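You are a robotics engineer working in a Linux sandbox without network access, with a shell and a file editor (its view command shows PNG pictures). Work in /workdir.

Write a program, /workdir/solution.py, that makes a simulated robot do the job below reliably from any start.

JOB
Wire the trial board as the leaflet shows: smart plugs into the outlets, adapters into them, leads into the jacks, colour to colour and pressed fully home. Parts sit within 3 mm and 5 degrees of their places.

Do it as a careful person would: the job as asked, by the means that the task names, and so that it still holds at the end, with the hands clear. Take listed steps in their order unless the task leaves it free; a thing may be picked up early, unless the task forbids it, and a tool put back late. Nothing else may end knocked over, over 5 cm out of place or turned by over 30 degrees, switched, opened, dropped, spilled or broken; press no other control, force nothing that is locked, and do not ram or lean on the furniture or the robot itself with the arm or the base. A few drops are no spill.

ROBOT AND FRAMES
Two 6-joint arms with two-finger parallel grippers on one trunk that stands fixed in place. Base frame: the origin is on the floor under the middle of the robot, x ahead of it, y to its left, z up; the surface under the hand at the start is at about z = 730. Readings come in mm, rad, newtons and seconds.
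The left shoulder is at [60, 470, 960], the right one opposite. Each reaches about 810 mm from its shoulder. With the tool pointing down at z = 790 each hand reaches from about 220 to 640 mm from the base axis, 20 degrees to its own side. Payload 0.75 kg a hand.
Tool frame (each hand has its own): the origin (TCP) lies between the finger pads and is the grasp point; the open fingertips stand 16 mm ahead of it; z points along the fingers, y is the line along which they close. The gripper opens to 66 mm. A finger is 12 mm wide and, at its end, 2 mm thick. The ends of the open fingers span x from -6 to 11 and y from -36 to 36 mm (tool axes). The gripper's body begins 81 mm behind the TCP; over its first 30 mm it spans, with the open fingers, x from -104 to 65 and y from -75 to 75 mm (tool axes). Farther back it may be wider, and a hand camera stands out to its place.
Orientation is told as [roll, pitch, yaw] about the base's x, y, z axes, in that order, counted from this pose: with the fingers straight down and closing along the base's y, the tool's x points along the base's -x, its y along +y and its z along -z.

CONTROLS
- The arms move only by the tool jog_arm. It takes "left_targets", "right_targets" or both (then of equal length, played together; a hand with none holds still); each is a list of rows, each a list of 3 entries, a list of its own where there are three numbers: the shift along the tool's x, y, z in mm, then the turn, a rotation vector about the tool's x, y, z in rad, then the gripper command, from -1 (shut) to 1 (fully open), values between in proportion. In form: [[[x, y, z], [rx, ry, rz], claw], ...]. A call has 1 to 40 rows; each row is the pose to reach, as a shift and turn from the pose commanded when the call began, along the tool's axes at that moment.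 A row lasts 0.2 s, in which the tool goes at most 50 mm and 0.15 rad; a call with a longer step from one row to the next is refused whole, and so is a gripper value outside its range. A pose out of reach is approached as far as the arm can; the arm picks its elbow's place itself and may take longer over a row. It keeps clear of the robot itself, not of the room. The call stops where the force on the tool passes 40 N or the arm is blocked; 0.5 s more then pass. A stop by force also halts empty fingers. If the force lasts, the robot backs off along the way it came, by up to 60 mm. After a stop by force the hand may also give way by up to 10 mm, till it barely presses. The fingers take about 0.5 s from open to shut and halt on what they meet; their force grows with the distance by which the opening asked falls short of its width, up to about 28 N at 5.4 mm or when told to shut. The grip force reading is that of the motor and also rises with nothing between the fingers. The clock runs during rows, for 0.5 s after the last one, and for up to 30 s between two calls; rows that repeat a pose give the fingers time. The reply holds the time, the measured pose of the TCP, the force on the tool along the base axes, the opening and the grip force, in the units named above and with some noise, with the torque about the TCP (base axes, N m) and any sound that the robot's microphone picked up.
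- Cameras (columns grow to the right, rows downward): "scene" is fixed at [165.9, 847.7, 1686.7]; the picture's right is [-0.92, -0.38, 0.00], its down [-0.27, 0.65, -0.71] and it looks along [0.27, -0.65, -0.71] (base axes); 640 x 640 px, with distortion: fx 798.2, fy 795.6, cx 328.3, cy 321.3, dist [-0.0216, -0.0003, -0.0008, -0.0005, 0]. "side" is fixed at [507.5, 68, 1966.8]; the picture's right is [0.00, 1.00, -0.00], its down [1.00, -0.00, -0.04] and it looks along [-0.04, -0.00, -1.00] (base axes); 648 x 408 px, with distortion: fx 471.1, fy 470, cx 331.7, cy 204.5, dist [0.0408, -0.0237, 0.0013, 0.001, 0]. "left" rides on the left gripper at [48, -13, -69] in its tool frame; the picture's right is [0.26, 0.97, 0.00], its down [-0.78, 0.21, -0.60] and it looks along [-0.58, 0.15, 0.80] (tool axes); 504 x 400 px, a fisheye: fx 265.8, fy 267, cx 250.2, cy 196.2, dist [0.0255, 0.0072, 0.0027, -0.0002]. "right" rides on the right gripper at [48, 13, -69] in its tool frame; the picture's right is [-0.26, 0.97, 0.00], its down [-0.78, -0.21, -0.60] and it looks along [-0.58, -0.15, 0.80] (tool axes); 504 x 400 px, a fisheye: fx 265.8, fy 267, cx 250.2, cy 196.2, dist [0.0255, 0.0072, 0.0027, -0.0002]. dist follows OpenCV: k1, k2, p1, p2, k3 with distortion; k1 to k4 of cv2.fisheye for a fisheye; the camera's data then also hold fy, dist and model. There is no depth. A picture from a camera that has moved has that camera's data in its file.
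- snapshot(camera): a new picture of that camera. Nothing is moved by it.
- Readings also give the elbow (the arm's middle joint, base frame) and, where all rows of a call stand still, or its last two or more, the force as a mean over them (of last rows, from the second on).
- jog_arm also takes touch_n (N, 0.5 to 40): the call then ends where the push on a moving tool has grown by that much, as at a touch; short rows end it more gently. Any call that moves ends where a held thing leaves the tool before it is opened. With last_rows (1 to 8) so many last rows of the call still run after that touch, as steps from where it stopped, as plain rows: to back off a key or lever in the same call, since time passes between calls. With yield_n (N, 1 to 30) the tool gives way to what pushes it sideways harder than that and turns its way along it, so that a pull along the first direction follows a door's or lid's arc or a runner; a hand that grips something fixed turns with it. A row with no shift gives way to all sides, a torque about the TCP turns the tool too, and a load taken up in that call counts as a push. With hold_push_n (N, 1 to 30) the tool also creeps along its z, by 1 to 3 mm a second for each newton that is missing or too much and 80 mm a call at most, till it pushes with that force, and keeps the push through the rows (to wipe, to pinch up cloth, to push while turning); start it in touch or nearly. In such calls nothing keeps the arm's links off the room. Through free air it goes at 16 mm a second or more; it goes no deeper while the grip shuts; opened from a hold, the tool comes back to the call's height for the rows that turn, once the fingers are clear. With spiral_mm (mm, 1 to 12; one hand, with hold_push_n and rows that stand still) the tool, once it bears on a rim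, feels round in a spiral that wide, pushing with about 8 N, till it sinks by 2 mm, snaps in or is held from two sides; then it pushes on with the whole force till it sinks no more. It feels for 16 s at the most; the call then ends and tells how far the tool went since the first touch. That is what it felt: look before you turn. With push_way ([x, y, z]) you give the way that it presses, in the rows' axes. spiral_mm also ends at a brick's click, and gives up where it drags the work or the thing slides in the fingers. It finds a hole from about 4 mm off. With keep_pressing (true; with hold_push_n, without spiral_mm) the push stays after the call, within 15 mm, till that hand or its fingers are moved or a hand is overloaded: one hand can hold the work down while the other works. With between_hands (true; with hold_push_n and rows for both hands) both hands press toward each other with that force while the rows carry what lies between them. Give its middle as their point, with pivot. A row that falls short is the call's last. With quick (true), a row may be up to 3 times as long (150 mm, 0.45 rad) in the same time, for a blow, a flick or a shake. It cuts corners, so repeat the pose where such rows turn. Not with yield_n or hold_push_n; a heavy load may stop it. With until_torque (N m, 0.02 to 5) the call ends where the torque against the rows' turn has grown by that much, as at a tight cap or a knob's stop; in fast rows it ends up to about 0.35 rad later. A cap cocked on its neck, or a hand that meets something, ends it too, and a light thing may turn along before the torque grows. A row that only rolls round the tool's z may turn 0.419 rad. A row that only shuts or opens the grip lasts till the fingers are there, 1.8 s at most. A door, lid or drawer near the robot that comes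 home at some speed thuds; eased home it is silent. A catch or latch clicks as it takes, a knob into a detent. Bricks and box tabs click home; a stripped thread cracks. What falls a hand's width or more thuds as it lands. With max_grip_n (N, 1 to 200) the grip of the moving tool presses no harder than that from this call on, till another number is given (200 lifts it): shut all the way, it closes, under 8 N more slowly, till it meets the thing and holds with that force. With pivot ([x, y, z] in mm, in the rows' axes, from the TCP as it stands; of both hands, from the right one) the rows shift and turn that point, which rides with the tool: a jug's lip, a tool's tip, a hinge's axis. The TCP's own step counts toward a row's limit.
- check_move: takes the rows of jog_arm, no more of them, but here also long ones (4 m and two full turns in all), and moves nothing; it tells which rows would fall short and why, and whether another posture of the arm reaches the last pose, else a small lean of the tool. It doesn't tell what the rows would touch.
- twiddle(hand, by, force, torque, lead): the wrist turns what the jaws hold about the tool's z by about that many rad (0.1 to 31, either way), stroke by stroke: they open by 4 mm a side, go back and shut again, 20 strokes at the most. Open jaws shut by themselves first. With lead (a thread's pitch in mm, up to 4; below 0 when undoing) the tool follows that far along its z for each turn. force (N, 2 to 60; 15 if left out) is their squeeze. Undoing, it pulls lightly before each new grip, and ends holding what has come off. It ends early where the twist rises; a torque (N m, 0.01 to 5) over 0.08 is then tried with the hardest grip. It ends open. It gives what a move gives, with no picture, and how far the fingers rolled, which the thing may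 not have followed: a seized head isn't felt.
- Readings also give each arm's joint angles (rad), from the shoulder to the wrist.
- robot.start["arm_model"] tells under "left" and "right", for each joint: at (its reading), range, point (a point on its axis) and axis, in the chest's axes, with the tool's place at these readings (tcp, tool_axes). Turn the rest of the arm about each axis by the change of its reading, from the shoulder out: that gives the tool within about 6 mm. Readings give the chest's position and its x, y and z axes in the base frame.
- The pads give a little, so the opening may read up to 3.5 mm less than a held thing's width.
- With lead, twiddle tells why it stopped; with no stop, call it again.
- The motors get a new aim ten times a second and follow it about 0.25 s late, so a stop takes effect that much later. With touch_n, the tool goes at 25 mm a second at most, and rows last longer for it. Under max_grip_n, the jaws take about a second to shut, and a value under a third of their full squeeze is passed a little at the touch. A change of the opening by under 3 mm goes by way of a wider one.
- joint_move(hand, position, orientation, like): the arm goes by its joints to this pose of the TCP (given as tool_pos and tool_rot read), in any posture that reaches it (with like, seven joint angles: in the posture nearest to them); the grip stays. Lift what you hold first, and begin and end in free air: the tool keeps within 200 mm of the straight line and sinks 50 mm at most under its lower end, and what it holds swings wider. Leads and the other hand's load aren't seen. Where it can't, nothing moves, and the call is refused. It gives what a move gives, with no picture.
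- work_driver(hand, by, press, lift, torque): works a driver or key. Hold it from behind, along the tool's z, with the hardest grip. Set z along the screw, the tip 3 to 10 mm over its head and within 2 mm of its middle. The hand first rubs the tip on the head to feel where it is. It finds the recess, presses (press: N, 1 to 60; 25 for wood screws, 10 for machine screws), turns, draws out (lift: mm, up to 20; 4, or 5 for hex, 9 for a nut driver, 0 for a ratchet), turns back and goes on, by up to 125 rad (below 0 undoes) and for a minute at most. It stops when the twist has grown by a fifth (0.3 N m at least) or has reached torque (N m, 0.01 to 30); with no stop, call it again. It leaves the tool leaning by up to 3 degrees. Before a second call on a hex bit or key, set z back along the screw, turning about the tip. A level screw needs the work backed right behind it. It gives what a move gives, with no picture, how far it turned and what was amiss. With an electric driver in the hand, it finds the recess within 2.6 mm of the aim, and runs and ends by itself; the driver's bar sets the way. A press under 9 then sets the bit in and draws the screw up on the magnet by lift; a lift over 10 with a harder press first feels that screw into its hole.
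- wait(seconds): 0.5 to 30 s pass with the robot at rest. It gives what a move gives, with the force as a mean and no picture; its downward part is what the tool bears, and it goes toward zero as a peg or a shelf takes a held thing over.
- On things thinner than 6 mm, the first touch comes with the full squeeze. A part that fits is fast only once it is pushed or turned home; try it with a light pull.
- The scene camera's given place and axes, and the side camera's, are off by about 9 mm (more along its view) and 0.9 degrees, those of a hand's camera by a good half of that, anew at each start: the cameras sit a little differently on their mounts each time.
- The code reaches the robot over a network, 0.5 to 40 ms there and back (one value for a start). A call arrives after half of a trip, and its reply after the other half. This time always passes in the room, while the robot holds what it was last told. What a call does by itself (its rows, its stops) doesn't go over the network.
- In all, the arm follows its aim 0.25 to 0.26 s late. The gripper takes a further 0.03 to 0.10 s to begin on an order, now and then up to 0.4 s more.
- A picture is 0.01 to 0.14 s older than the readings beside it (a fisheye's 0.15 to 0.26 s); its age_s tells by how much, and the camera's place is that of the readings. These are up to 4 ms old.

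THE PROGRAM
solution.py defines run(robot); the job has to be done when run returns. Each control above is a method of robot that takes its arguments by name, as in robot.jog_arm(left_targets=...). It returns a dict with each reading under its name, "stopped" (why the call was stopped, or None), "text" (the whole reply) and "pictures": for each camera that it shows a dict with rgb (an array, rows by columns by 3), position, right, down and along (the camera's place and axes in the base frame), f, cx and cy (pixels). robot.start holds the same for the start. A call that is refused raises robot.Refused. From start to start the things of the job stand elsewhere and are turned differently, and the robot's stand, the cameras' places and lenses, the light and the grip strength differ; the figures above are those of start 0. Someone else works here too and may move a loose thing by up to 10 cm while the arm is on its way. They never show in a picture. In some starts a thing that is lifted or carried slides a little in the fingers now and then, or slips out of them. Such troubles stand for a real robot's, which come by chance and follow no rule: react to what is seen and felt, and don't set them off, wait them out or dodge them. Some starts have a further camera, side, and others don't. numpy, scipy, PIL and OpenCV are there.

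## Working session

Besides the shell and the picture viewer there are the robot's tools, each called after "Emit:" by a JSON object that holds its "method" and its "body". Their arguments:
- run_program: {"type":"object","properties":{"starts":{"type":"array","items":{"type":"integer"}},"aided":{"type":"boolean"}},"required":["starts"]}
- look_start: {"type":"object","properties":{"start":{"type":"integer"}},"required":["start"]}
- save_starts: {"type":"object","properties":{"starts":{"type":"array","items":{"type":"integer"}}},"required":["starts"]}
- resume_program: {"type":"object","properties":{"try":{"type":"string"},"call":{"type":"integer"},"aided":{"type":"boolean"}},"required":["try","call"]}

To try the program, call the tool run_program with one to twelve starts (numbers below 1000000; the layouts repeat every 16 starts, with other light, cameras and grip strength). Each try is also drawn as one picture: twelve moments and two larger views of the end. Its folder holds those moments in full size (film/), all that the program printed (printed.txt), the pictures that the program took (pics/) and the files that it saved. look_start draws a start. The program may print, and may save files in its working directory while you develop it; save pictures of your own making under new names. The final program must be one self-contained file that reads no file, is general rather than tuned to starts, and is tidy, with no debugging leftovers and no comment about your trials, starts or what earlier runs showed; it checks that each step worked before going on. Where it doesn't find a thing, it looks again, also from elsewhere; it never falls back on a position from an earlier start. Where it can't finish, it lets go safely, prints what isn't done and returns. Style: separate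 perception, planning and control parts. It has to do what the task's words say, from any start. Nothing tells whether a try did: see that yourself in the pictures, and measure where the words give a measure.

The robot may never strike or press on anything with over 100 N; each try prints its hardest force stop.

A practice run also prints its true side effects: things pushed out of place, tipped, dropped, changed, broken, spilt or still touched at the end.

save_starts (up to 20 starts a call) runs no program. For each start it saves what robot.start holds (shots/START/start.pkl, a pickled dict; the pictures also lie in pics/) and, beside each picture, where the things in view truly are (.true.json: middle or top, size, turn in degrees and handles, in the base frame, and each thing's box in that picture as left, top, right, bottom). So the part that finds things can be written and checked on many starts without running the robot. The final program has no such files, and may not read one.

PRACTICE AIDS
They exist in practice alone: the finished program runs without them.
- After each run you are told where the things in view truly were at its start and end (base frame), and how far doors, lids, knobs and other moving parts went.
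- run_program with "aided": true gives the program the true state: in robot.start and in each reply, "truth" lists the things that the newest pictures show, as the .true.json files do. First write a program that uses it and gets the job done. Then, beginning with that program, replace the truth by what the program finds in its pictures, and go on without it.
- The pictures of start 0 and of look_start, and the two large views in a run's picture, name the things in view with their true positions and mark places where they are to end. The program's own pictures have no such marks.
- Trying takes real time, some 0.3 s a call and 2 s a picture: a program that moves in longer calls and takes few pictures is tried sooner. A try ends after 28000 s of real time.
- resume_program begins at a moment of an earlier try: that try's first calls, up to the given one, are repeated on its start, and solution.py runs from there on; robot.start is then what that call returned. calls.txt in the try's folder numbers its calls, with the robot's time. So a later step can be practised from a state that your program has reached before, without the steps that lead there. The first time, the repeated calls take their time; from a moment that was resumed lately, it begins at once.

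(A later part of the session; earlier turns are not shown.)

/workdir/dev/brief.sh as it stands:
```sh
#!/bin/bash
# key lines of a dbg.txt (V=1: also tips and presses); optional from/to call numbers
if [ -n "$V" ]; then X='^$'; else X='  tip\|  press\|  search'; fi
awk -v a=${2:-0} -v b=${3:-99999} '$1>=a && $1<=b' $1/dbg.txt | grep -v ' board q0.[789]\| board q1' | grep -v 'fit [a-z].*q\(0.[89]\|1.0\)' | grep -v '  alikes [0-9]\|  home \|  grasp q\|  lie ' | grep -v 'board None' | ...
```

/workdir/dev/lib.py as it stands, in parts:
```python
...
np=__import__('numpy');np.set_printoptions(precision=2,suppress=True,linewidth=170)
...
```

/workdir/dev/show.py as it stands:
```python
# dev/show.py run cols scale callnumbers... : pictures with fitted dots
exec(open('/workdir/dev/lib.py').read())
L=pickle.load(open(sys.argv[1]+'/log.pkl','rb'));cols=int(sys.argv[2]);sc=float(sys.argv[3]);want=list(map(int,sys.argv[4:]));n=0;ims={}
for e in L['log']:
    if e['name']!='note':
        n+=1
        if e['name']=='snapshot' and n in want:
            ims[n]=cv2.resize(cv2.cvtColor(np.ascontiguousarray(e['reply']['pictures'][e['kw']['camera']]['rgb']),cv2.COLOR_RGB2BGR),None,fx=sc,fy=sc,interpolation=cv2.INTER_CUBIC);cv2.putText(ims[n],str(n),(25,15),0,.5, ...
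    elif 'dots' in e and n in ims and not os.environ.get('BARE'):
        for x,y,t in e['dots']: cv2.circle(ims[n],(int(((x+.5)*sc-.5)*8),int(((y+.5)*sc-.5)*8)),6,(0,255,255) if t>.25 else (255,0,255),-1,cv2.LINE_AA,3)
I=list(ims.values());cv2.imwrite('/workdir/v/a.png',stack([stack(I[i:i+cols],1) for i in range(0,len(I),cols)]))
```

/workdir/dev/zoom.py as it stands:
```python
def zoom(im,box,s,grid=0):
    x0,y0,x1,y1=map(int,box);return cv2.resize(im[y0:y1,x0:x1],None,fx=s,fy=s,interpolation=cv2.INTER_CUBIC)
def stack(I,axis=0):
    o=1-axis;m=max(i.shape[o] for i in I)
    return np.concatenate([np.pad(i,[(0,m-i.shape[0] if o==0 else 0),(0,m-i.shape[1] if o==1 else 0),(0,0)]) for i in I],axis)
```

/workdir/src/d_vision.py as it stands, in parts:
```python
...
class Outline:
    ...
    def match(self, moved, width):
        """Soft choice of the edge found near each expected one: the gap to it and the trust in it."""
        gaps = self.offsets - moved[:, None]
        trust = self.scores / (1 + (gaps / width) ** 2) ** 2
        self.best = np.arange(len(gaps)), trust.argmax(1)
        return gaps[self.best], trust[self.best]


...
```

```bash
cd /workdir; python3 dev/show.py runs/019_start108 3 1.2 528 532 534 536 542 548; cat src/d_vision.py
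```

```text
# =============================================================================
# Perception: matching shapes to pictures
# =============================================================================

UNKNOWN = MATERIALS.index("table")
LOOK_SPREAD = np.array([0.42, 0.09, 0.09])
USUAL_GLARE = 0.35  # pixels by which a bright face seems to reach into a black one


def look_features(rgb):
    """Log brightness and two chromas of colours that are given relative to the table's grey."""
    total = rgb.sum(-1) + 0.15
    return np.stack([np.log(total / 3.15), (rgb[..., 0] - rgb[..., 1]) / total,
                     (rgb[..., 2] - (rgb[..., 0] + rgb[..., 1]) / 2) / total], -1)


class Photo:
    """A picture with its colours scaled so that the table reads (1, 1, 1)."""

    def __init__(self, picture, glare=USUAL_GLARE):
        self.lens = Lens(picture)
        self.glare = glare
        rgb = np.asarray(picture["rgb"], np.float32)
        some = cv2.blur(rgb, (5, 5))[::4, ::4].reshape(-1, 3)
        level = some.mean(1)
        plain = (some.max(1) - some.min(1) < 0.22 * level) & (level > 0.5 * np.percentile(level, 85))
        grey = np.median(some[plain], 0) if plain.sum() > 50 else np.full(3, np.median(level))
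        self.grey = np.maximum(grey, 10)
        self.ceiling = 255 / self.grey
        self.rgb = cv2.GaussianBlur(rgb / self.grey, (0, 0), 0.6)
        self.hidden = np.zeros(rgb.shape[:2], bool)
        self._evidence = None

    def evidence(self):
        """For each material and pixel, from -1 to 1: how much the pixel speaks for that material."""
        if self._evidence is None:
            def ramp(value, low, high):
                return np.clip((value - low) / (high - low), 0, 1)

            r, g, b = np.moveaxis(self.rgb, -1, 0)
            top = self.rgb.max(-1) + 0.06
            level = self.rgb.mean(-1)
            shares = {"red": ramp((r - np.maximum(g, b)) / top, 0.3, 0.45),
                      "green": ramp((g - np.maximum(r, b)) / top, 0.12, 0.26),
                      "blue": ramp((b - np.maximum(r, g)) / top, 0.15, 0.28)}
            coloured = np.max(list(shares.values()), 0)
            warm = ramp((r - b) / top, 0.08, 0.2) * (1 - coloured)
            plain = 1 - np.maximum(coloured, warm)
            maps = {colour: share - (1 - share) * ramp(level, 0.0, 0.25) for colour, share in shares.items()}
            bright = np.maximum(ramp(level, 1.08, 1.25), 0.4 * ramp(level / self.ceiling.mean(), 0.95, 0.99))
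            maps["white"] = 0.5 * (plain * (ramp(level, 0.3, 0.55) + bright) - 1)
            maps["black"] = 0.5 * (2 * (1 - coloured) * (1 - 0.5 * warm) * ramp(level, 0.5, 0.3) - 1)
            maps["hole"] = 2 * ramp(level, 0.7, 0.3) - 1
            maps["wood"] = 0.2 * (2 * warm * ramp(level, 0.25, 0.4) - 1)
            maps["brown"] = 0.3 * (2 * warm * ramp(level, 0.85, 0.65) - 1)
            self._evidence = np.zeros((len(MATERIALS),) + level.shape, np.float32)
            for name, value in maps.items():
                self._evidence[MATERIALS.index(name)] = value * ~self.hidden
        return self._evidence

    def hide(self, camera, bodies):
        """Marks the pixels that these bodies cover as telling nothing."""
        rays = self.lens.coarse_rays()
        depth = cast_scene(bodies, camera[:3, 3], rays.reshape(-1, 3) @ camera[:3, :3].T)[0]
        covered = cv2.dilate(np.isfinite(depth).reshape(rays.shape[:2]).astype(np.uint8), np.ones((3, 3)))
        self.hidden |= cv2.resize(covered, self.hidden.shape[::-1], interpolation=cv2.INTER_NEAREST) > 0
        self._evidence = None

    def hide_colours(self, camera, bodies):
        """Marks the coloured pixels that these bodies account for as telling nothing."""
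        for colour in map(MATERIALS.index, COLOURS):
            painted = np.zeros(self.hidden.shape, np.uint8)
            for shape, T in bodies:
                for solid in shape.solids:
                    corners = apply(inv(camera) @ T, solid.corners)
                    if solid.material == colour and corners[:, 2].min() > 0:
                        cv2.fillConvexPoly(painted, cv2.convexHull(np.rint(self.lens.project(corners)).astype(np.int32)), 1)
            self.hidden |= (cv2.dilate(painted, np.ones((11, 11))) > 0) & (self.evidence()[colour] > -0.5)
        self._evidence = None

    def sample(self, pixels):
        pixels = np.asarray(pixels, np.float32)
        flat = pixels.reshape(len(pixels), -1, 2)
        colours = cv2.remap(self.rgb, flat[..., 0], flat[..., 1], cv2.INTER_CUBIC, borderMode=cv2.BORDER_REPLICATE)
        return np.maximum(colours, 0).reshape(pixels.shape[:-1] + (3,))

    def expected(self, material, upward):
        shade = 0.68 + 0.32 * np.clip(upward, -0.5, 1)
        return look_features(np.minimum(LOOK_TABLE[material] * shade[..., None], self.ceiling))


def cast_scene(bodies, origin, rays):
    """First hit of each ray among (shape, pose) bodies: distance, body, solid, material, normal's z."""
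    count = len(rays)
    depth, body, solid = np.full(count, np.inf), np.full(count, -1), np.zeros(count, int)
    material, upward = np.full(count, UNKNOWN), np.ones(count)
    for index, (shape, T) in enumerate(bodies):
        d, s, n = shape.cast(apply(inv(T), origin), rays @ T[:3, :3])
        hit = d < depth
        depth[hit], body[hit], solid[hit] = d[hit], index, s[hit]
        material[hit], upward[hit] = shape.materials[s[hit]], n[hit] @ T[2, :3]
    return depth, body, solid, material, upward


class Outline:
    """The edge points of one body that a picture should show, with the looks on either side of them."""

    def __init__(self, photo, camera, bodies, index):
        shape, T = bodies[index]
        self.photo = photo
        lens = photo.lens
        view = inv(camera) @ T
        points = apply(view, shape.edge_points)
        steps = shape.edge_steps @ view[:3, :3].T
        pixels = lens.project(points)
        length = norm(lens.project(points + steps) - pixels)
        stride = np.clip(np.floor(2.0 / np.maximum(length, 1e-3)), 1, 4)
        keep = np.flatnonzero(lens.contains(pixels, 5) & (points[:, 2] > 0.3 * norm(points))
                              & (length > 0.1) & (np.arange(len(points)) % stride == 0))
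        ray = unit(points[keep])
        across = unit(np.cross(steps[keep], ray)) / lens.focal[0]
        offsets = np.array([-2.2, -0.4, 0.4, 2.2])
        rays = unit(ray + offsets[:, None, None] * across).reshape(-1, 3) @ camera[:3, :3].T
        depth, body, solid, material, upward = (a.reshape(4, -1) for a in cast_scene(bodies, camera[:3, 3], rays))
        looks = photo.expected(material, upward)
        own = (body[1:3] == index) & (solid[1:3] == shape.edge_owner[keep])
        in_sight = own.any(0) & (depth[1:3].max(0) > 0.995 * norm(points[keep]) - 0.5)
        contrast = norm((looks[2] - looks[1]) / LOOK_SPREAD)
        crowding = np.maximum(norm((looks[0] - looks[1]) / LOOK_SPREAD), norm((looks[3] - looks[2]) / LOOK_SPREAD))
        finger = material == MATERIALS.index("finger")
        masked = finger.any(0) & (shape.materials[0] != MATERIALS.index("finger"))
        good = in_sight & (contrast > 0.55) & (crowding < 0.6 * contrast) & ~masked
        keep = keep[good]
        self.points, self.steps = shape.edge_points[keep], shape.edge_steps[keep]
        self.sample_index = keep
        self.looks = looks[1:3, good]
        self.known = material[1:3, good] != UNKNOWN
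        self.materials = material[1:3, good]
        self.upward = upward[1:3, good]
        crease = (material[1] == material[2])[good]
        self.weight = np.minimum(length[keep] * stride[keep] / 3, 1) * np.where(crease, 0.25, 1)
        self.weight *= np.clip(contrast[good] / 2, 0.3, 1)

    def __len__(self):
        return len(self.points)

    def search(self, view, reach):
        """Scores each place across each edge, up to 'reach' pixels off, as being that edge."""
        lens = self.photo.lens
        pixels = lens.project(apply(view, self.points))
        along = unit(lens.project(apply(view, self.points + 0.01 * self.steps)) - pixels)
        self.origin, self.normal = pixels, np.column_stack([along[:, 1], -along[:, 0]])
        offsets = np.arange(-reach - 2, reach + 2.01, 0.5)
        places = pixels[:, None] + offsets[:, None] * self.normal[:, None]
        colours = (self.photo.sample(places - 0.7 * along[:, None]) + self.photo.sample(places + 0.7 * along[:, None])) / 2
        slope = norm(colours[:, 5:-3] - colours[:, 3:-5])
        sides = look_features(colours[:, :-8]), look_features(colours[:, 8:])
        score = np.ones_like(slope)
        dimming = np.minimum(*(wanted[:, :1] - seen[..., 0] for seen, wanted in zip(sides, self.looks)))
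        shadow = (0.7 * np.clip(dimming, 0, 1) * self.known.all(0)[:, None])[..., None] * (1, 0, 0)
        for seen, wanted, known in zip(sides, self.looks, self.known):
            tint = wanted[:, None] * (0, 1, 1)
            paling = np.clip(dot(wanted[:, None] - seen, tint) / (dot(tint, tint) + 1e-6), -0.2, 0.4)
            misfit = (((seen + shadow + paling[..., None] * tint - wanted[:, None]) / LOOK_SPREAD) ** 2).sum(-1)
            score *= np.maximum(1 / (1 + misfit / 6) ** 2, np.where(known, 0.0, 0.4)[:, None])
        change = (sides[1] - sides[0]) / LOOK_SPREAD
        wanted = ((self.looks[1] - self.looks[0]) / LOOK_SPREAD)[:, None]
        agreement = (change * unit(wanted)).sum(-1)
        score *= np.clip(agreement / np.clip(0.4 * norm(wanted), 0.3, 2.0), 0, 1)
        before, here, after = slope[:, :-2], slope[:, 1:-1], slope[:, 2:]
        peak = (here >= before) & (here > after) & lens.contains(places[:, 5:-5], 2)
        levels = colours[:, 1:-9].mean(-1), colours[:, 9:-1].mean(-1)
        self.brightening = (levels[1] - levels[0]) / (levels[1] + levels[0] + 0.05)
        summit = np.clip(0.25 * (after - before) / np.maximum(2 * here - before - after, 1e-6), -0.25, 0.25)
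        self.offsets = offsets[5:-5] + summit + self.photo.glare * self.brightening
        self.scores = score[:, 1:-1] * peak * np.clip(here / np.maximum(slope.max(1, keepdims=True), 1e-6) * 3, 0, 1)

    def linearise(self, view):
        """How far each edge has moved across itself since the search, and its change with the body's twist."""
        lens = self.photo.lens
        points = apply(view, self.points)
        pixels = lens.project(points)
        moved = ((pixels - self.origin) * self.normal).sum(1)
        pull = np.column_stack([((lens.project(points + 0.01 * axis) - pixels) * self.normal).sum(1) / 0.01
                                for axis in view[:3, :3].T])
        return moved, np.column_stack([pull, np.cross(self.points, pull)])

    def match(self, moved, width):
        """Soft choice of the edge found near each expected one: the gap to it and the trust in it."""
        gaps = self.offsets - moved[:, None]
        trust = self.scores / (1 + (gaps / width) ** 2) ** 2
        self.best = np.arange(len(gaps)), trust.argmax(1)
        return gaps[self.best], trust[self.best]


def support(photo, camera, shape, poses, only=None):
    """For many poses of a shape, or of only one material of it: the evidence and the area, in pixels."""
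    points, normals, areas, materials = shape.skin()
    if only is not None:
        areas = areas * (materials == MATERIALS.index(only))
    evidence, lens = photo.evidence(), photo.lens
    scores, sizes = [], []
    for first in range(0, len(poses), 500):
        views = (inv(camera) @ poses[first:first + 500]).astype(np.float32)
        turned = views[:, :3, :3].transpose(0, 2, 1)
        places = points.astype(np.float32) @ turned + views[:, None, :3, 3]
        facing = -((normals.astype(np.float32) @ turned) * places).sum(-1)
        pixels = lens.project(places)
        inside = lens.contains(pixels) & (places[..., 2] > 0)
        size = np.maximum(facing, 0) * inside * areas * lens.focal[0] ** 2 / np.maximum(norm(places), 20) ** 3
        u, v = np.moveaxis(np.rint(np.where(inside[..., None], pixels, 0)).astype(int), -1, 0)
        scores.append((size * evidence[materials, v, u]).sum(1))
        sizes.append((size * ~photo.hidden[v, u]).sum(1))
    return np.concatenate(scores), np.concatenate(sizes)


def twist_poses(twists):
    poses = np.tile(np.eye(4), (len(twists), 1, 1))
    poses[:, :3, :3], poses[:, :3, 3] = Rotation.from_rotvec(twists[:, 3:]).as_matrix(), twists[:, :3]
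    return poses


def spread(shifts, turns):
    """Covariance of a twist, from its deviations in mm and degrees."""
    return np.diag(np.r_[np.broadcast_to(shifts, 3), np.broadcast_to(turns, 3) * DEG] ** 2)


def adjoint(T):
    """Carries a twist from the axes of T to the axes that T is given in."""
    A = np.zeros((6, 6))
    A[:3, :3] = A[3:, 3:] = T[:3, :3]
    A[:3, 3:] = np.cross(T[:3, 3], T[:3, :3].T).T
    return A


def carry_spread(covariance, source, target):
    """Covariance of a twist in the axes of 'source', restated in the axes of 'target'."""
    A = adjoint(inv(target) @ source)
    return A @ covariance @ A.T


def coarse_fit(photo, camera, shape, guess, covariance, draws=600, rounds=6):
    """Random search around a guess for the pose with the most evidence."""
    random = np.random.default_rng(2)
    root = np.linalg.cholesky(covariance + 1e-12 * np.eye(6))
    mean, scatter = np.zeros(6), 1.5 * np.eye(6)
    for _ in range(rounds):
        draw = mean + random.standard_normal((draws, 6)) @ np.linalg.cholesky(scatter).T
        score, size = support(photo, camera, shape, guess @ twist_poses(draw @ root.T))
        best = draw[np.argsort(0.004 * size.mean() * (draw ** 2).sum(1) - score)[:max(12, draws // 25)]]
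        mean, scatter = best.mean(0), np.cov(best.T) + 0.08 * scatter
    return guess @ twist_pose(root @ mean)


class Fit:
    """Pose of one body that puts its edges on those of a picture, given a guess and its covariance."""

    EDGE_ERROR = 0.8

    def __init__(self, photo, camera, bodies, index, covariance, start=None, reaches=(9, 4, 3)):
        shape, guess = bodies[index]
        bodies = list(bodies)
        prior = np.linalg.inv(covariance)
        T = guess if start is None else start
        self.quality, self.count, self.information = 0.0, 0.0, np.zeros((6, 6))
        for reach in reaches:
            bodies[index] = (shape, T)
            self.outline = outline = Outline(photo, camera, bodies, index)
            if len(outline) < 8:
                break
            outline.search(inv(camera) @ T, reach)
            for width in np.array([0.6, 0.45, 0.3, 0.25]) * reach:
                moved, slopes = outline.linearise(inv(camera) @ T)
                gaps, trust = outline.match(moved, width)
                weight = outline.weight * trust / self.EDGE_ERROR ** 2
                self.information = slopes.T @ (weight[:, None] * slopes)
                pull = slopes.T @ (weight * gaps) - prior @ pose_twist(inv(guess) @ T)
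                T = T @ twist_pose(np.linalg.solve(self.information + prior, pull))
            trust = outline.match(outline.linearise(inv(camera) @ T)[0], 2.0)[1]
            self.count = outline.weight.sum()
            self.quality = (outline.weight * np.minimum(trust / 0.3, 1)).sum() / self.count
        self.pose, self.view = T, inv(camera) @ T
        self.covariance = np.linalg.inv(self.information + prior)
        offset = pose_twist(inv(guess) @ T)
        self.surprise = offset @ prior @ offset

    def glare(self):
        """The camera's glare that would fit this picture best, and the weight of that estimate."""
        outline = self.outline
        moved, slopes = outline.linearise(self.view)
        gaps, trust = outline.match(moved, 1.0)
        slopes = np.column_stack([slopes, -outline.brightening[outline.best]])
        weight = outline.weight * trust / self.EDGE_ERROR ** 2
        covariance = np.linalg.inv(slopes.T @ (weight[:, None] * slopes) + 1e-3 * np.eye(7))
        return outline.photo.glare + covariance[6] @ slopes.T @ (weight * gaps), 1 / covariance[6, 6]
```

View /workdir/v/a.png

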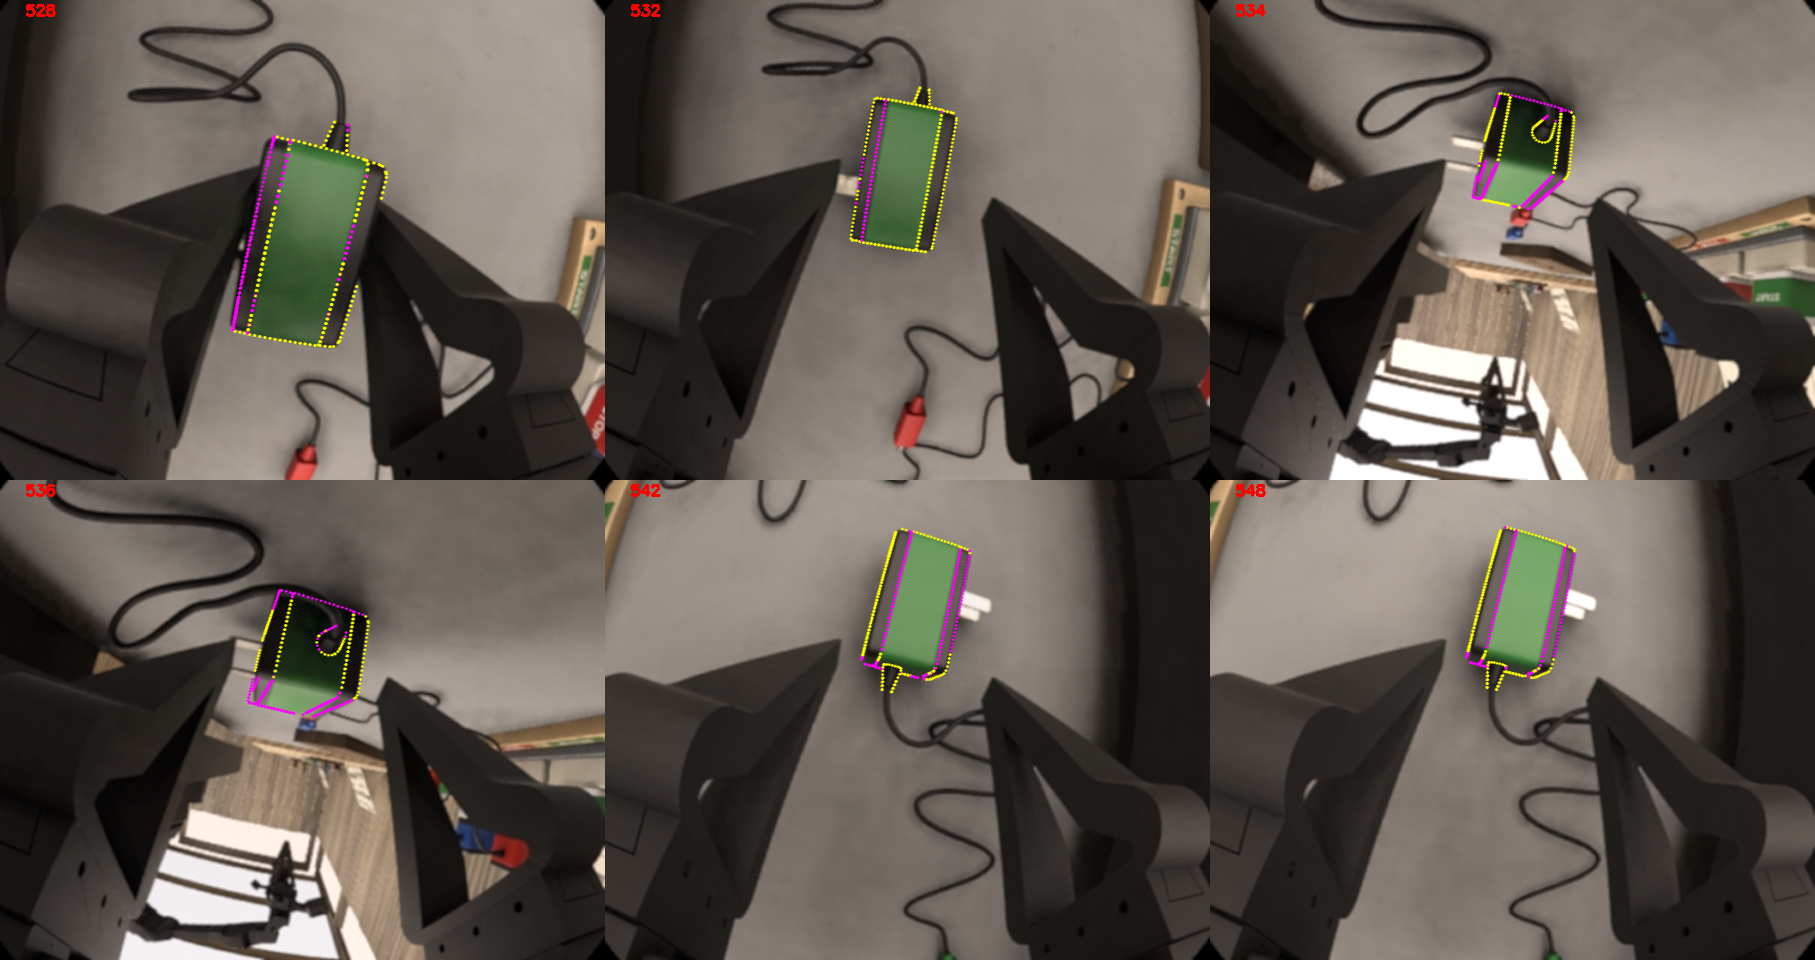

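```bash
cd /workdir; for r in runs/01[6789]_*; do [ -f $r/dbg.txt ] && grep -h "INSERT .* adapter" $r/dbg.txt | awk -v r=$r '{print r,$1,$3,$7}'; done > /tmp/g.txt; awk '{print $4}' /tmp/g.txt | sort -n | uniq -c | tr '\n' ';'; echo; awk '$4>30.6' /tmp/g.txt; echo; for s in 100 102 105 110; do echo == $s; dev/brief.sh runs/019_start$s | grep -E 'A( |$)|PUT_DOWN|LAY' | grep -v 'fit\|alikes' | tail -22 | cut -c1-120; done
```

```text
      1 29.6;      7 29.7;      5 29.8;     13 29.9;     25 30.0;     27 30.1;     31 30.2;     26 30.3;     24 30.4;      3 30.5;      3 30.6;      3 30.7;      1 31.4;      2 31.5;      1 31.6;
runs/016_start13 250 blue 30.7
runs/019_start100 513 green 31.5
runs/019_start100 546 green 31.4
runs/019_start100 660 green 30.7
runs/019_start102 477 green 31.6
runs/019_start110 379 green 31.5
runs/019_start110 550 green 30.7

== 100
582 INSERT greenA left gap 30.2 grasp [0.3 -15. -0.1]
591 SEAT greenA [1.1 0 1.6] [-0.6 3.2 0.3] NOT SEATED snapped
591 PICK greenA left at [500 100.9 809.1] y1 up[-0.1 0 1.] pitch 15
598 INSERT greenA left gap 30.4 grasp [-0.2 -14.3 -0.5]
605 SEAT greenA [1.2 0 2.] [-0.4 3.1 1.5] NOT SEATED snapped
605 PICK greenA left at [500 101. 809.5] y2 up[-0.1 0 1.] pitch 15
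612 INSERT greenA left gap 30.2 grasp [0.1 -15.2 -0.4]
621 SEAT greenA [1.2 0 1.8] [-0.1 3.6 0.5] NOT SEATED snapped
621 PICK greenA left at [500 101. 809.3] y1 up[-0.1 0 1.] pitch 15
628 INSERT greenA left gap 30.4 grasp [-2.3 -15.7 0.6]
637 SEAT greenA [1.1 0.3 1.8] [-0.6 3.5 0.] NOT SEATED snapped
637 PICK greenA left at [500 101.3 809.3] y0 up[-0.1 0 1.] pitch 15
644 INSERT greenA left gap 30.0 grasp [-0.9 -14.9 -0.2]
653 SEAT greenA [1.2 0.1 1.9] [-0.3 3.8 -0.6] NOT SEATED snapped
653 PICK greenA left at [500 101. 809.4] y-0 up[-0.1 0 1.] pitch 15
660 INSERT greenA left gap 30.7 grasp [-2.2 -15.2 0.2]
669 SEAT greenA [1.2 0.4 1.7] [-0.5 3.6 -0.7] NOT SEATED snapped
669 PICK greenA left at [500.1 101.4 809.2] y-0 up[-0.1 0 1.] pitch 15
676 INSERT greenA left gap 30.3 grasp [0.6 -15.3 -0.5]
685 SEAT greenA [1.4 0 1.4] [0.2 3.2 -0.2] seated snapped
697 PUT_DOWN [297.7 -213.2 736.3] y-100 gap 12.0
765 PUT_DOWN [302.3 -33.2 736.3] y-80 gap 11.7
== 102
432 LOCATE greenA
438 PICK greenA left at [589.4 284.3 746.7] y2 up[0 1. -0.] pitch 90*
448 PUT_DOWN [282. 133.9 750.] y-60 up[-1. 0 0.] gap 32.3
454 PICK greenA left at [283.3 138. 750.6] y64 up[-1. 0 -0.] pitch 68
462 PUT_DOWN [289. 114.6 743.7] y80 up[-0.7 0 0.7] gap 30.3
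468 PICK greenA left at [286. 115.2 744.5] y81 up[-0.7 0 0.7] pitch 15
477 INSERT greenA left gap 31.6 grasp [0.3 -13.6 -0.3]
503 SEAT greenA [1.2 -0.2 1.2] [-0.2 2.2 0.4] seated snapped
573 PUT_DOWN [297.7 -3.2 736.3] y-100 gap 12.0
591 PUT_DOWN [332.3 -63.2 736.3] y-80 gap 11.9
606 PUT_DOWN [332.3 -63.2 736.3] y-80 gap 11.9
620 PUT_DOWN [332.3 -63.2 736.3] y-80 gap 12.1
634 PUT_DOWN [332.3 -63.2 736.3] y-80 gap 11.8
648 PUT_DOWN [332.3 -63.2 736.3] y-80 gap 12.0
662 PUT_DOWN [332.3 -63.2 736.3] y-80 gap 12.0
676 PUT_DOWN [332.3 -63.2 736.3] y-80 gap 12.2
690 PUT_DOWN [332.3 -63.2 736.3] y-80 gap 11.9
704 PUT_DOWN [332.3 -63.2 736.3] y-80 gap 11.8
718 PUT_DOWN [332.3 -63.2 736.3] y-80 gap 12.0
732 PUT_DOWN [332.3 -63.2 736.3] y-80 gap 12.2
746 PUT_DOWN [332.3 -63.2 736.3] y-80 gap 11.8
760 PUT_DOWN [332.3 -63.2 736.3] y-80 gap 12.2
== 105
299 PUT_DOWN [297.7 -213.2 736.3] y-100 gap 11.9
318 PUT_DOWN [297.7 -213.2 736.3] y-100 gap 12.0
324 PICK redA left at [646.2 174.4 750.6] y0 pitch 30
336 INSERT redA left gap 30.5 grasp [-0.2 -29.7 -0.4]
359 SEAT redA [0 -0.1 0.1] [0 0.2 -0.2] seated snapped
374 PUT_DOWN [297.7 -33.2 736.3] y-100 gap 11.9
380 PICK greenA left at [651.3 260.4 751.9] y-3 pitch 23
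391 DROP greenA [343.5 226.8 827.3]
396 LOCATE greenA
398 PICK greenA left at [323.9 207.3 744.8] y2 up[0 1. -0.] pitch -90*
407 PUT_DOWN [304.4 109.5 745.5] y-100 up[0 1. 0.] gap 33.5
413 PICK greenA left at [301.7 109.7 747.7] y-100 up[0 1. 0.] pitch 90*
422 PUT_DOWN [282. 133.9 750.] y-60 up[-1. 0 0.] gap 32.1
428 PRINT the greenA is not where it was
428 LOCATE greenA
431 PICK greenA left at [287.9 133.4 750.1] y-125 up[-1. 0 0.] pitch 68
440 PUT_DOWN [291. 125.4 743.7] y-100 up[-0.7 0 0.7] gap 30.5
446 PICK greenA left at [290.9 124.2 743.5] y-98 up[-0.8 0 0.7] pitch 23
454 INSERT greenA left gap 30.1 grasp [-0.1 -22.5 0.3]
474 SEAT greenA [0.1 0.1 0.1] [-0.2 0.1 0.2] seated snapped
509 PUT_DOWN [297.7 -63.2 736.3] y-100 gap 11.9
555 PUT_DOWN [297.7 -3.2 737.3] y-100 gap 12.3
== 110
440 SEAT greenA [1.1 0.2 3.1] [-0.3 2.3 -0.2] NOT SEATED snapped
440 PICK greenA left at [508.8 95.1 810.6] y-0 pitch 15
448 INSERT greenA left gap 30.6 grasp [-3.9 -15.3 -0.1]
463 SEAT greenA [0.6 0.4 2.5] [0.1 3.7 -0.8] NOT SEATED snapped
463 PICK greenA left at [508.3 95.3 810.] y-1 up[-0.1 0 1.] pitch 15
470 INSERT greenA left gap 30.2 grasp [1. -14.9 -0.3]
481 SEAT greenA [0.9 0 2.8] [0.3 2.4 -0.7] NOT SEATED snapped
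481 PICK greenA left at [508.6 94.8 810.3] y-1 pitch 15
490 INSERT greenA left gap 30.1 grasp [-1.5 -16.2 0.3]
501 SEAT greenA [0.9 0.2 3.2] [0 2.9 0.1] NOT SEATED snapped
501 PICK greenA left at [508.9 94.8 810.7] y0 up[-0.1 0 1.] pitch 15
510 INSERT greenA left gap 29.9 grasp [-0.7 -15.7 0.4]
523 SEAT greenA [0.9 0.1 2.6] [0.5 3.5 -0.5] NOT SEATED snapped
523 PICK greenA left at [508.9 94.7 810.1] y-0 up[-0.1 0 1.] pitch 15
531 INSERT greenA left gap 30.5 grasp [-3.3 -15.1 -0.4]
542 SEAT greenA [0.8 0.6 2.8] [-0.4 2.4 -0.1] NOT SEATED snapped
542 PICK greenA left at [508.7 95.2 810.3] y-0 pitch 15
550 INSERT greenA left gap 30.7 grasp [-4.1 -14.9 0.8]
563 SEAT greenA [0.9 0.7 2.6] [-0.6 3.4 -0.1] NOT SEATED snapped
563 PICK greenA left at [508.3 95.5 810.1] y-0 up[-0.1 0 1.] pitch 15
570 INSERT greenA left gap 30.1 grasp [0.2 -15.1 -0.]
581 SEAT greenA [1. 0.4 2.4] [0.1 2.9 0.1] NOT SEATED snapped
```

```bash
cd /workdir; for a in "100 438 560" "105 180 275" "110 300 420"; do set -- $a; echo == $1; dev/brief.sh runs/019_start$1 $2 $3 | grep -v 'fit\|alikes' | cut -c1-120; done; grep -h "PUT_DOWN" runs/019_*/dbg.txt | awk '$NF>20 && $NF<32{print $NF}' | sort -n | uniq -c | tr '\n' ';'
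```

```text
== 100
438 PICK greenA left at [629.6 340.5 750.9] y-7 pitch 15
448 DROP greenA [514.3 322.4 822.2]
450 PRINT dropped
453 LOCATE greenA
459 PICK greenA left at [546.3 315.6 749.6] y-142 up[-1. 0 -0.] pitch 90*
468 PUT_DOWN [289. 125.4 743.7] y-80 up[-0.7 0 0.7] gap 32.5
474 PICK greenA left at [295.6 119.8 745.5] y-101 up[-0.8 0 0.6] pitch 23
476 PRINT the greenA has moved
476 PICK greenA left at [339.3 46. 754.3] y116 up[0.8 0.5 0.2] pitch -75*
478 PRINT the greenA is not where it was
478 LOCATE greenA
489 PICK greenA left at [293.2 106.1 750.5] y-178 up[-1. 0 0.] pitch 68
498 PUT_DOWN [289. 114.6 743.7] y80 up[-0.7 0 0.7] gap 30.0
504 PICK greenA left at [288. 116.3 744.9] y81 up[-0.7 0 0.7] pitch 15
513 INSERT greenA left gap 31.5 grasp [0 -13.6 -0.2]
535 SLID q0.90 [1.9 0.2 6.4] [0.2 1.9 -0.8]
539 SEAT greenA [1.1 -0.8 2.6] [1.2 3.9 -0.2] NOT SEATED NO SNAP
539 PICK greenA left at [500 100.1 810.1] y0 up[-0.1 0 1.] pitch 15
546 INSERT greenA left gap 31.4 grasp [-0.4 -15.4 -0.4]
549 SLID q0.93 [-1.1 0.1 3.9] [-0.3 4. -0.3]
551 SLID q0.93 [1.7 0 1.6] [-1.1 1.3 -0.5]
553 SLID q0.89 [3.3 0 1.4] [-1.6 -0.8 -1.1]
555 SLID q0.89 [4.7 -0.1 1.6] [-1.5 -1.2 -1.2]
559 SEAT greenA [0.8 -0.8 2.2] [0.6 3.5 0.] NOT SEATED NO SNAP
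559 PICK greenA left at [499.6 100 809.7] y0 up[-0.1 0 1.] pitch 15
== 105
186 SNATCH 
186 PICK blueA left at [625.8 115.2 765.5] y10 up[0 -1. 0.] pitch 59*
197 PUT_DOWN [367.9 -16. 745.5] y0 up[0 -1. 0.] gap 33.7
203 PICK blueA right at [367.1 -16.5 747.3] y-1 up[0 -1. -0.] pitch 90*
212 PUT_DOWN [282. -133.9 750.] y60 up[-1. 0 0.] gap 32.2
218 PICK blueA right at [282.9 -132. 749.6] y-44 up[-1. 0 -0.] pitch 68
226 PUT_DOWN [354.5 -120 743.7] y0 up[-0.7 0 0.7] gap 32.0
232 PICK blueA right at [354.7 -123.2 744.2] y-2 up[-0.7 0 0.7] pitch 30
243 INSERT blueA right gap 30.3 grasp [0.3 -30 0.2]
263 grasp FAILED
263 PRINT the blueA is not to be seen in the hand
267 SEAT blueA [0.5 -0.1 1.5] [0.2 3.5 0.5] seated snapped
267 LOCATE blueB
274 PICK blueB left at [372.5 84.3 734.7] y121 up[0 -0.1 1.] pitch 0*
== 110
313 SEAT redA [-0.4 0.1 0.5] [-0.6 0.1 -0.1] seated snapped
313 LOCATE redB
321 PICK redB left at [331.6 240.7 738.] y113 up[0 0.1 1.] pitch 15*
330 PUT_DOWN [267.7 -33.2 736.3] y-100 gap 11.6
336 PICK greenA left at [663.5 379.5 755.1] y-5 pitch 15
347 DROP greenA [376.3 255.2 829.4]
349 PRINT dropped
352 LOCATE greenA
354 PICK greenA left at [410.1 255.7 751.3] y179 up[-1. 0 -0.] pitch 68
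364 PUT_DOWN [289. 114.6 743.7] y80 up[-0.7 0 0.7] gap 30.2
370 PICK greenA left at [287.3 119.1 743.2] y80 up[-0.7 0 0.7] pitch 15
379 INSERT greenA left gap 31.5 grasp [0.5 -13.7 -0.3]
389 SLID q0.92 [2.3 0.4 9.1] [0.4 -2.5 -0.4]
401 SEAT greenA [0.7 -0.8 2.2] [1.8 3.1 0.2] NOT SEATED snapped
401 PICK greenA left at [508.4 94.2 809.7] y0 up[-0.1 0 1.] pitch 15
408 INSERT greenA left gap 30.0 grasp [-0.8 -15.4 -0.]
418 PRINT stopped in row 4 (left hand): 40 N 
      3 30.0;      5 30.1;      3 30.2;      4 30.3;      2 30.4;      3 30.5;
```

```bash
cd /workdir; f(){ grep snapshot runs/019_start$1/calls.txt | awk -v a=$2 -v b=$3 '$1>=a && $1<=b{printf "%s ",$1}'; echo; }; f 102 462 503; f 105 215 267; f 100 495 535; f 110 355 400
```

```text
462 464 468 470 473 477 479 483 487 489 491 493 495 497 499 503 
218 220 222 226 228 232 234 236 240 245 249 253 255 257 259 261 263 267 
498 500 504 506 509 513 515 519 523 525 527 529 531 533 535 
356 359 363 366 370 372 375 379 381 385 387 389 391 393 395 397 
```

```bash
cd /workdir; BARE=1 python3 dev/show.py runs/019_start102 5 0.75 464 468 470 477 503; cp v/a.png v/r1.png; BARE=1 python3 dev/show.py runs/019_start105 5 0.75 222 228 232 240 267; cp v/a.png v/r2.png; BARE=1 python3 dev/show.py runs/019_start110 5 0.75 363 366 370 379 397; cp v/a.png v/r3.png; python3 -c "
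import cv2,numpy as np
cv2.imwrite('v/a.png',np.vstack([cv2.imread('v/r%d.png'%i) for i in (1,2,3)]))"
```

```text
(no output)
```

View /workdir/v/a.png

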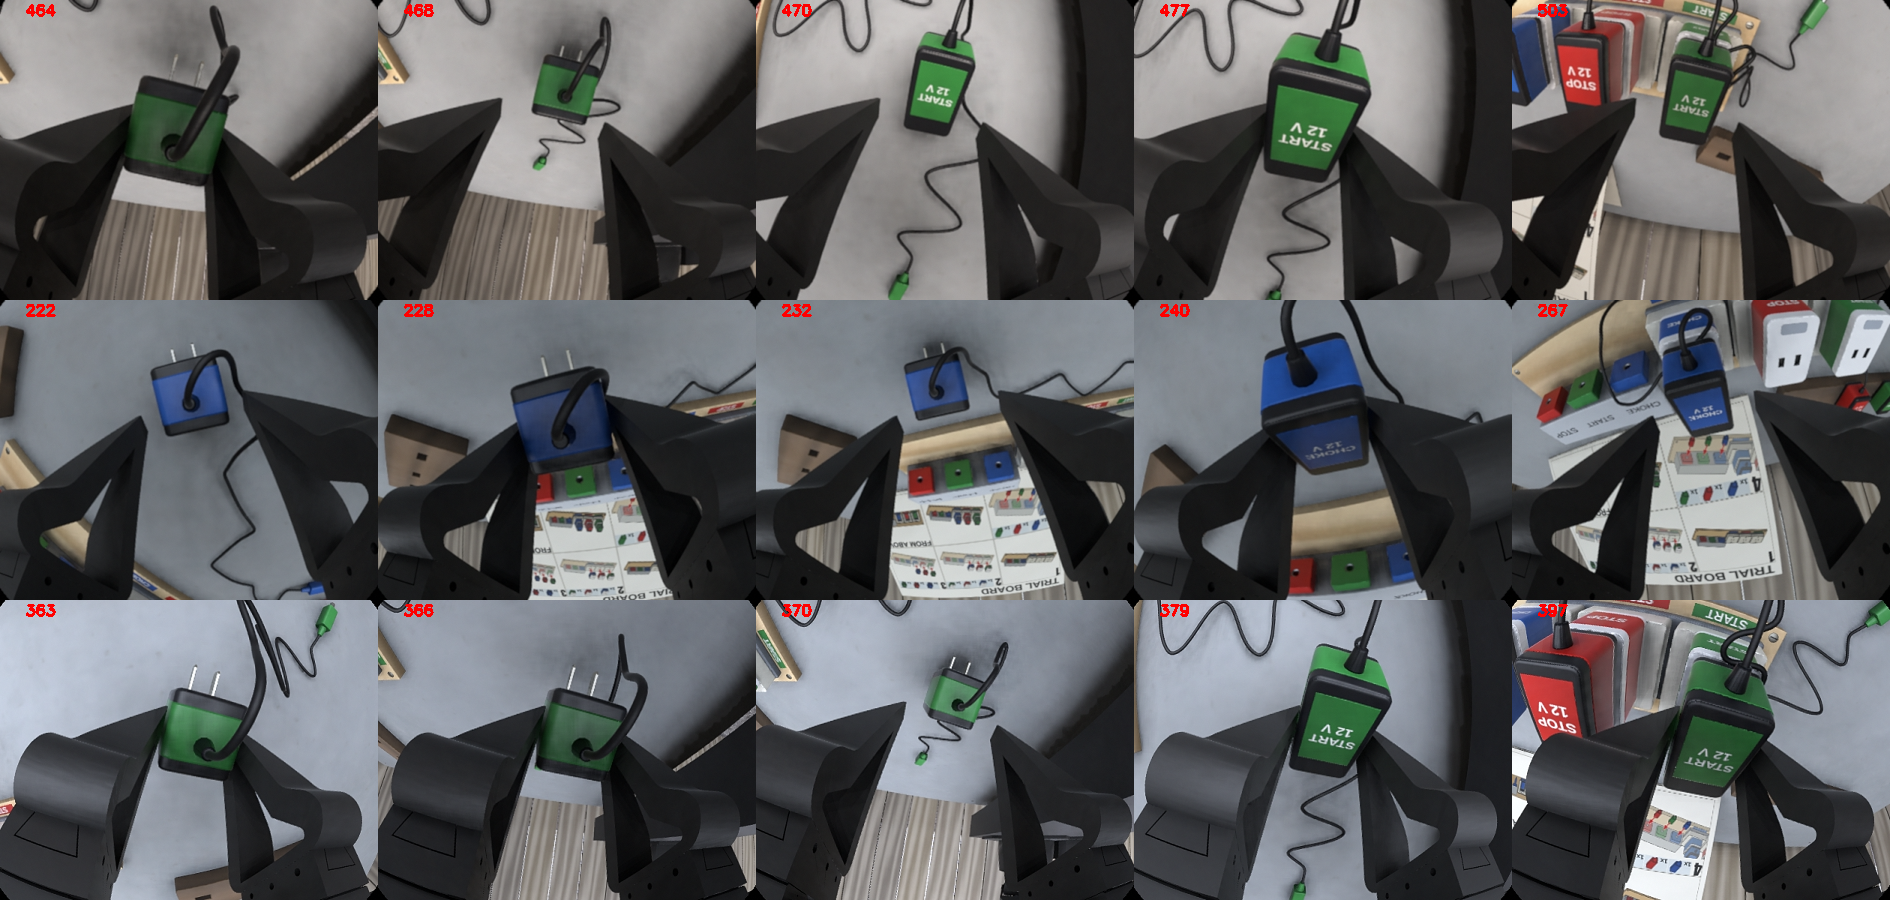

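```bash
cd /workdir; cat dev/state.py dev/e9.py dev/ed.py dev/lib.py; python3 - <<'E'
import re,glob,numpy as np
for tag in ('SEAT','  lie'):
  for kind in ('smart plug','adapter'):
    R=[]
    for r in glob.glob('runs/01[6789]_*/dbg.txt'):
        for l in open(r):
            m=re.match(r'(\d+) %s (\w+) %s \[([^\]]*)\] \[([^\]]*)\]'%(tag,kind),l)
            if m:
                p,a=np.array(m[3].split(),float),np.array(m[4].split(),float)
                R.append((np.hypot(*a[:2]),p[2],abs(a[2]),r[5:-8]+':'+m[1]))
    t=np.array([x[0] for x in R]);print(tag,kind,len(R),np.percentile(t,[50,75,90,95]).round(1))
    print([(round(x[0],1),x[1],x[3]) for x in sorted(R) if x[0]>1.0 and x[1]<1.7 and 'start100' not in x[3] and 'start110' not in x[3]])
E
```

```text
def get_state(J,start):
    import copy
    def plain(o,skip=()): return {k:v for k,v in o.__dict__.items() if k not in skip and (isinstance(v,(np.ndarray,float,int,bool,list,type(None),np.generic)) and k not in('load',))}
    C=J.world.calibration
    s=dict(start);s['pictures']={h:{**start['pictures'][h],'rgb':np.zeros((1,1,3),np.uint8)} for h in HANDS};s.pop('truth',None)
    return copy.deepcopy(dict(start=s,cal=plain(C),errors={h:C.arms[h].errors for h in HANDS},parts=[plain(p) for p in J.world.parts],
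        hands={h:dict(hand=plain(H),arm=plain(H.arm),eye=plain(H.eye),load=H.load and J.world.parts.index(H.load)) for h,H in J.hands.items()}))
def from_state(robot,S):
    robot.start=S['start'];J=Job(robot);C=J.world.calibration;C.__dict__.update(S['cal'])
    for p,d in zip(J.world.parts,S['parts']): p.__dict__.update(d)
    for h,H in J.hands.items():
        d=S['hands'][h];C.arms[h].errors=S['errors'][h];H.__dict__.update(d['hand']);H.arm.__dict__.update(d['arm']);H.eye.__dict__.update(d['eye']);H.load=None if d['load'] is None else J.world.parts[d['load']]
    return J


_run=run
def run(robot):
    robot=Recorder(robot);_hooks(robot)
    try: _run(robot)
    finally: robot.save()
def edit(p,*pairs):
    s=open(p).read()
    for a,b in pairs:
        assert s.count(a)==1,(p,a,s.count(a))
        s=s.replace(a,b)
    open(p,'w').write(s)
import sys,pickle,glob,json,time,os
np=__import__('numpy');np.set_printoptions(precision=2,suppress=True,linewidth=170)
for f in sorted(glob.glob('/workdir/src/*.py')): exec(compile(open(f).read(),f,'exec'))
exec(open('/workdir/dev/zoom.py').read())
def overlay(pic,items,s=2,box=None):
    """items: (outline, view)"""
    im=cv2.cvtColor(np.ascontiguousarray(pic['rgb']),cv2.COLOR_RGB2BGR)
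    box=box or (0,0,im.shape[1],im.shape[0])
    z=zoom(im,box,s,grid=0)
    for o,view in items:
        if not len(o): continue
        o.search(view,4);g,t=o.match(np.zeros(len(o)),1.5)
        for p,tt in zip(o.origin,t):
            q=(p-box[:2]+.5)*s-.5
            cv2.circle(z,(int(round(q[0]*8)),int(round(q[1]*8))),8,(0,255,255) if tt>.25 else (255,0,255),-1,cv2.LINE_AA,3)
    return z
class FakeRobot:
    def __init__(s,L): s.start=L['start']
def truth_of(L):
    T={}
    def add(t):
        t=t['things'] if isinstance(t,dict) and 'things' in t else t
        for x in t: T[x['name']]=x
    add(L['start'].get('truth',[]))
    for e in L['log']:
        if 'reply' in e: add(e['reply'].get('truth',[]))
    return T
def pics_of(L):
    last=L['start']
    for e in L['log']:
        if e['name']=='snapshot':
            h=e['kw']['camera']
            if h in HANDS: yield h,e['reply']['pictures'][h],last[h+'_finger_gap'],e
        elif 'reply' in e and 'left_finger_gap' in e['reply']: last=e['reply']
SEAT smart plug 146 [0.4 0.5 1.  2.1]
[(np.float64(1.1), np.float64(1.2), '016_start13:207'), (np.float64(1.1), np.float64(1.0), '016_start11:167'), (np.float64(1.2), np.float64(1.1), '016_start13:51'), (np.float64(1.3), np.float64(1.0), '016_start1:139'), (np.float64(1.4), np.float64(0.8), '016_start6:66'), (np.float64(1.4), np.float64(0.8), '016_start11:55'), (np.float64(1.9), np.float64(1.2), '016_start6:126'), (np.float64(2.1), np.float64(1.6), '016_start1:71'), (np.float64(2.4), np.float64(1.6), '016_start9:113'), (np.float64(2.7), np.float64(1.6), '018_start46:161')]
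SEAT adapter 164 [0.6 1.2 3.6 4.2]
[(np.float64(1.0), np.float64(0.6), '016_start6:350'), (np.float64(1.0), np.float64(0.2), '017_start26:192'), (np.float64(1.0), np.float64(0.6), '016_start3:378'), (np.float64(1.0), np.float64(0.6), '016_start0:237'), (np.float64(1.1), np.float64(0.9), '016_start1:256'), (np.float64(1.1), np.float64(0.5), '016_start1:226'), (np.float64(1.1), np.float64(0.6), '016_start8:355'), (np.float64(1.2), np.float64(0.6), '018_start38:290'), (np.float64(1.2), np.float64(0.8), '016_start0:277'), (np.float64(1.2), np.float64(0.7), '016_start11:321'), (np.float64(1.2), np.float64(0.2), '018_start33:353'), (np.float64(1.3), np.float64(0.6), '016_start13:312'), (np.float64(1.4), np.float64(0.5), '016_start6:307'), (np.float64(1.5), np.float64(0.8), '016_start3:339'), (np.float64(2.2), np.float64(1.2), '019_start102:503'), (np.float64(3.5), np.float64(1.5), '019_start105:267')]
  lie smart plug 146 [0.4 0.5 1.  2.1]
[(np.float64(1.1), np.float64(1.2), '016_start13:207'), (np.float64(1.1), np.float64(1.0), '016_start11:167'), (np.float64(1.2), np.float64(1.1), '016_start13:51'), (np.float64(1.3), np.float64(1.0), '016_start1:139'), (np.float64(1.4), np.float64(0.8), '016_start6:66'), (np.float64(1.4), np.float64(0.8), '016_start11:55'), (np.float64(1.9), np.float64(1.2), '016_start6:126'), (np.float64(2.1), np.float64(1.6), '016_start1:71'), (np.float64(2.4), np.float64(1.6), '016_start9:113'), (np.float64(2.7), np.float64(1.6), '018_start46:161')]
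  lie adapter 267 [0.5 0.9 3.2 3.8]
[(np.float64(1.0), np.float64(0.6), '016_start6:350'), (np.float64(1.0), np.float64(0.2), '017_start26:192'), (np.float64(1.0), np.float64(0.6), '016_start3:378'), (np.float64(1.0), np.float64(0.6), '016_start0:237'), (np.float64(1.1), np.float64(0.5), '016_start7:490'), (np.float64(1.1), np.float64(0.9), '016_start1:256'), (np.float64(1.1), np.float64(0.5), '016_start1:226'), (np.float64(1.1), np.float64(0.9), '016_start13:512'), (np.float64(1.1), np.float64(1.0), '016_start1:440'), (np.float64(1.1), np.float64(0.6), '016_start8:355'), (np.float64(1.1), np.float64(1.1), '016_start0:432'), (np.float64(1.2), np.float64(0.6), '018_start38:290'), (np.float64(1.2), np.float64(0.8), '016_start0:277'), (np.float64(1.2), np.float64(0.7), '016_start11:321'), (np.float64(1.2), np.float64(0.5), '016_start7:458'), (np.float64(1.2), np.float64(0.2), '018_start33:353'), (np.float64(1.3), np.float64(0.6), '016_start13:312'), (np.float64(1.3), np.float64(-0.3), '017_start20:442'), (np.float64(1.3), np.float64(1.0), '016_start6:487'), (np.float64(1.4), np.float64(0.5), '016_start6:307'), (np.float64(1.4), np.float64(0.0), '017_start31:485'), (np.float64(1.5), np.float64(0.8), '016_start3:339'), (np.float64(1.8), np.float64(0.9), '017_start18:424'), (np.float64(2.0), np.float64(1.4), '017_start18:422'), (np.float64(2.2), np.float64(1.2), '019_start102:503'), (np.float64(3.5), np.float64(1.4), '019_start105:609'), (np.float64(3.5), np.float64(1.5), '019_start105:267')]
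```

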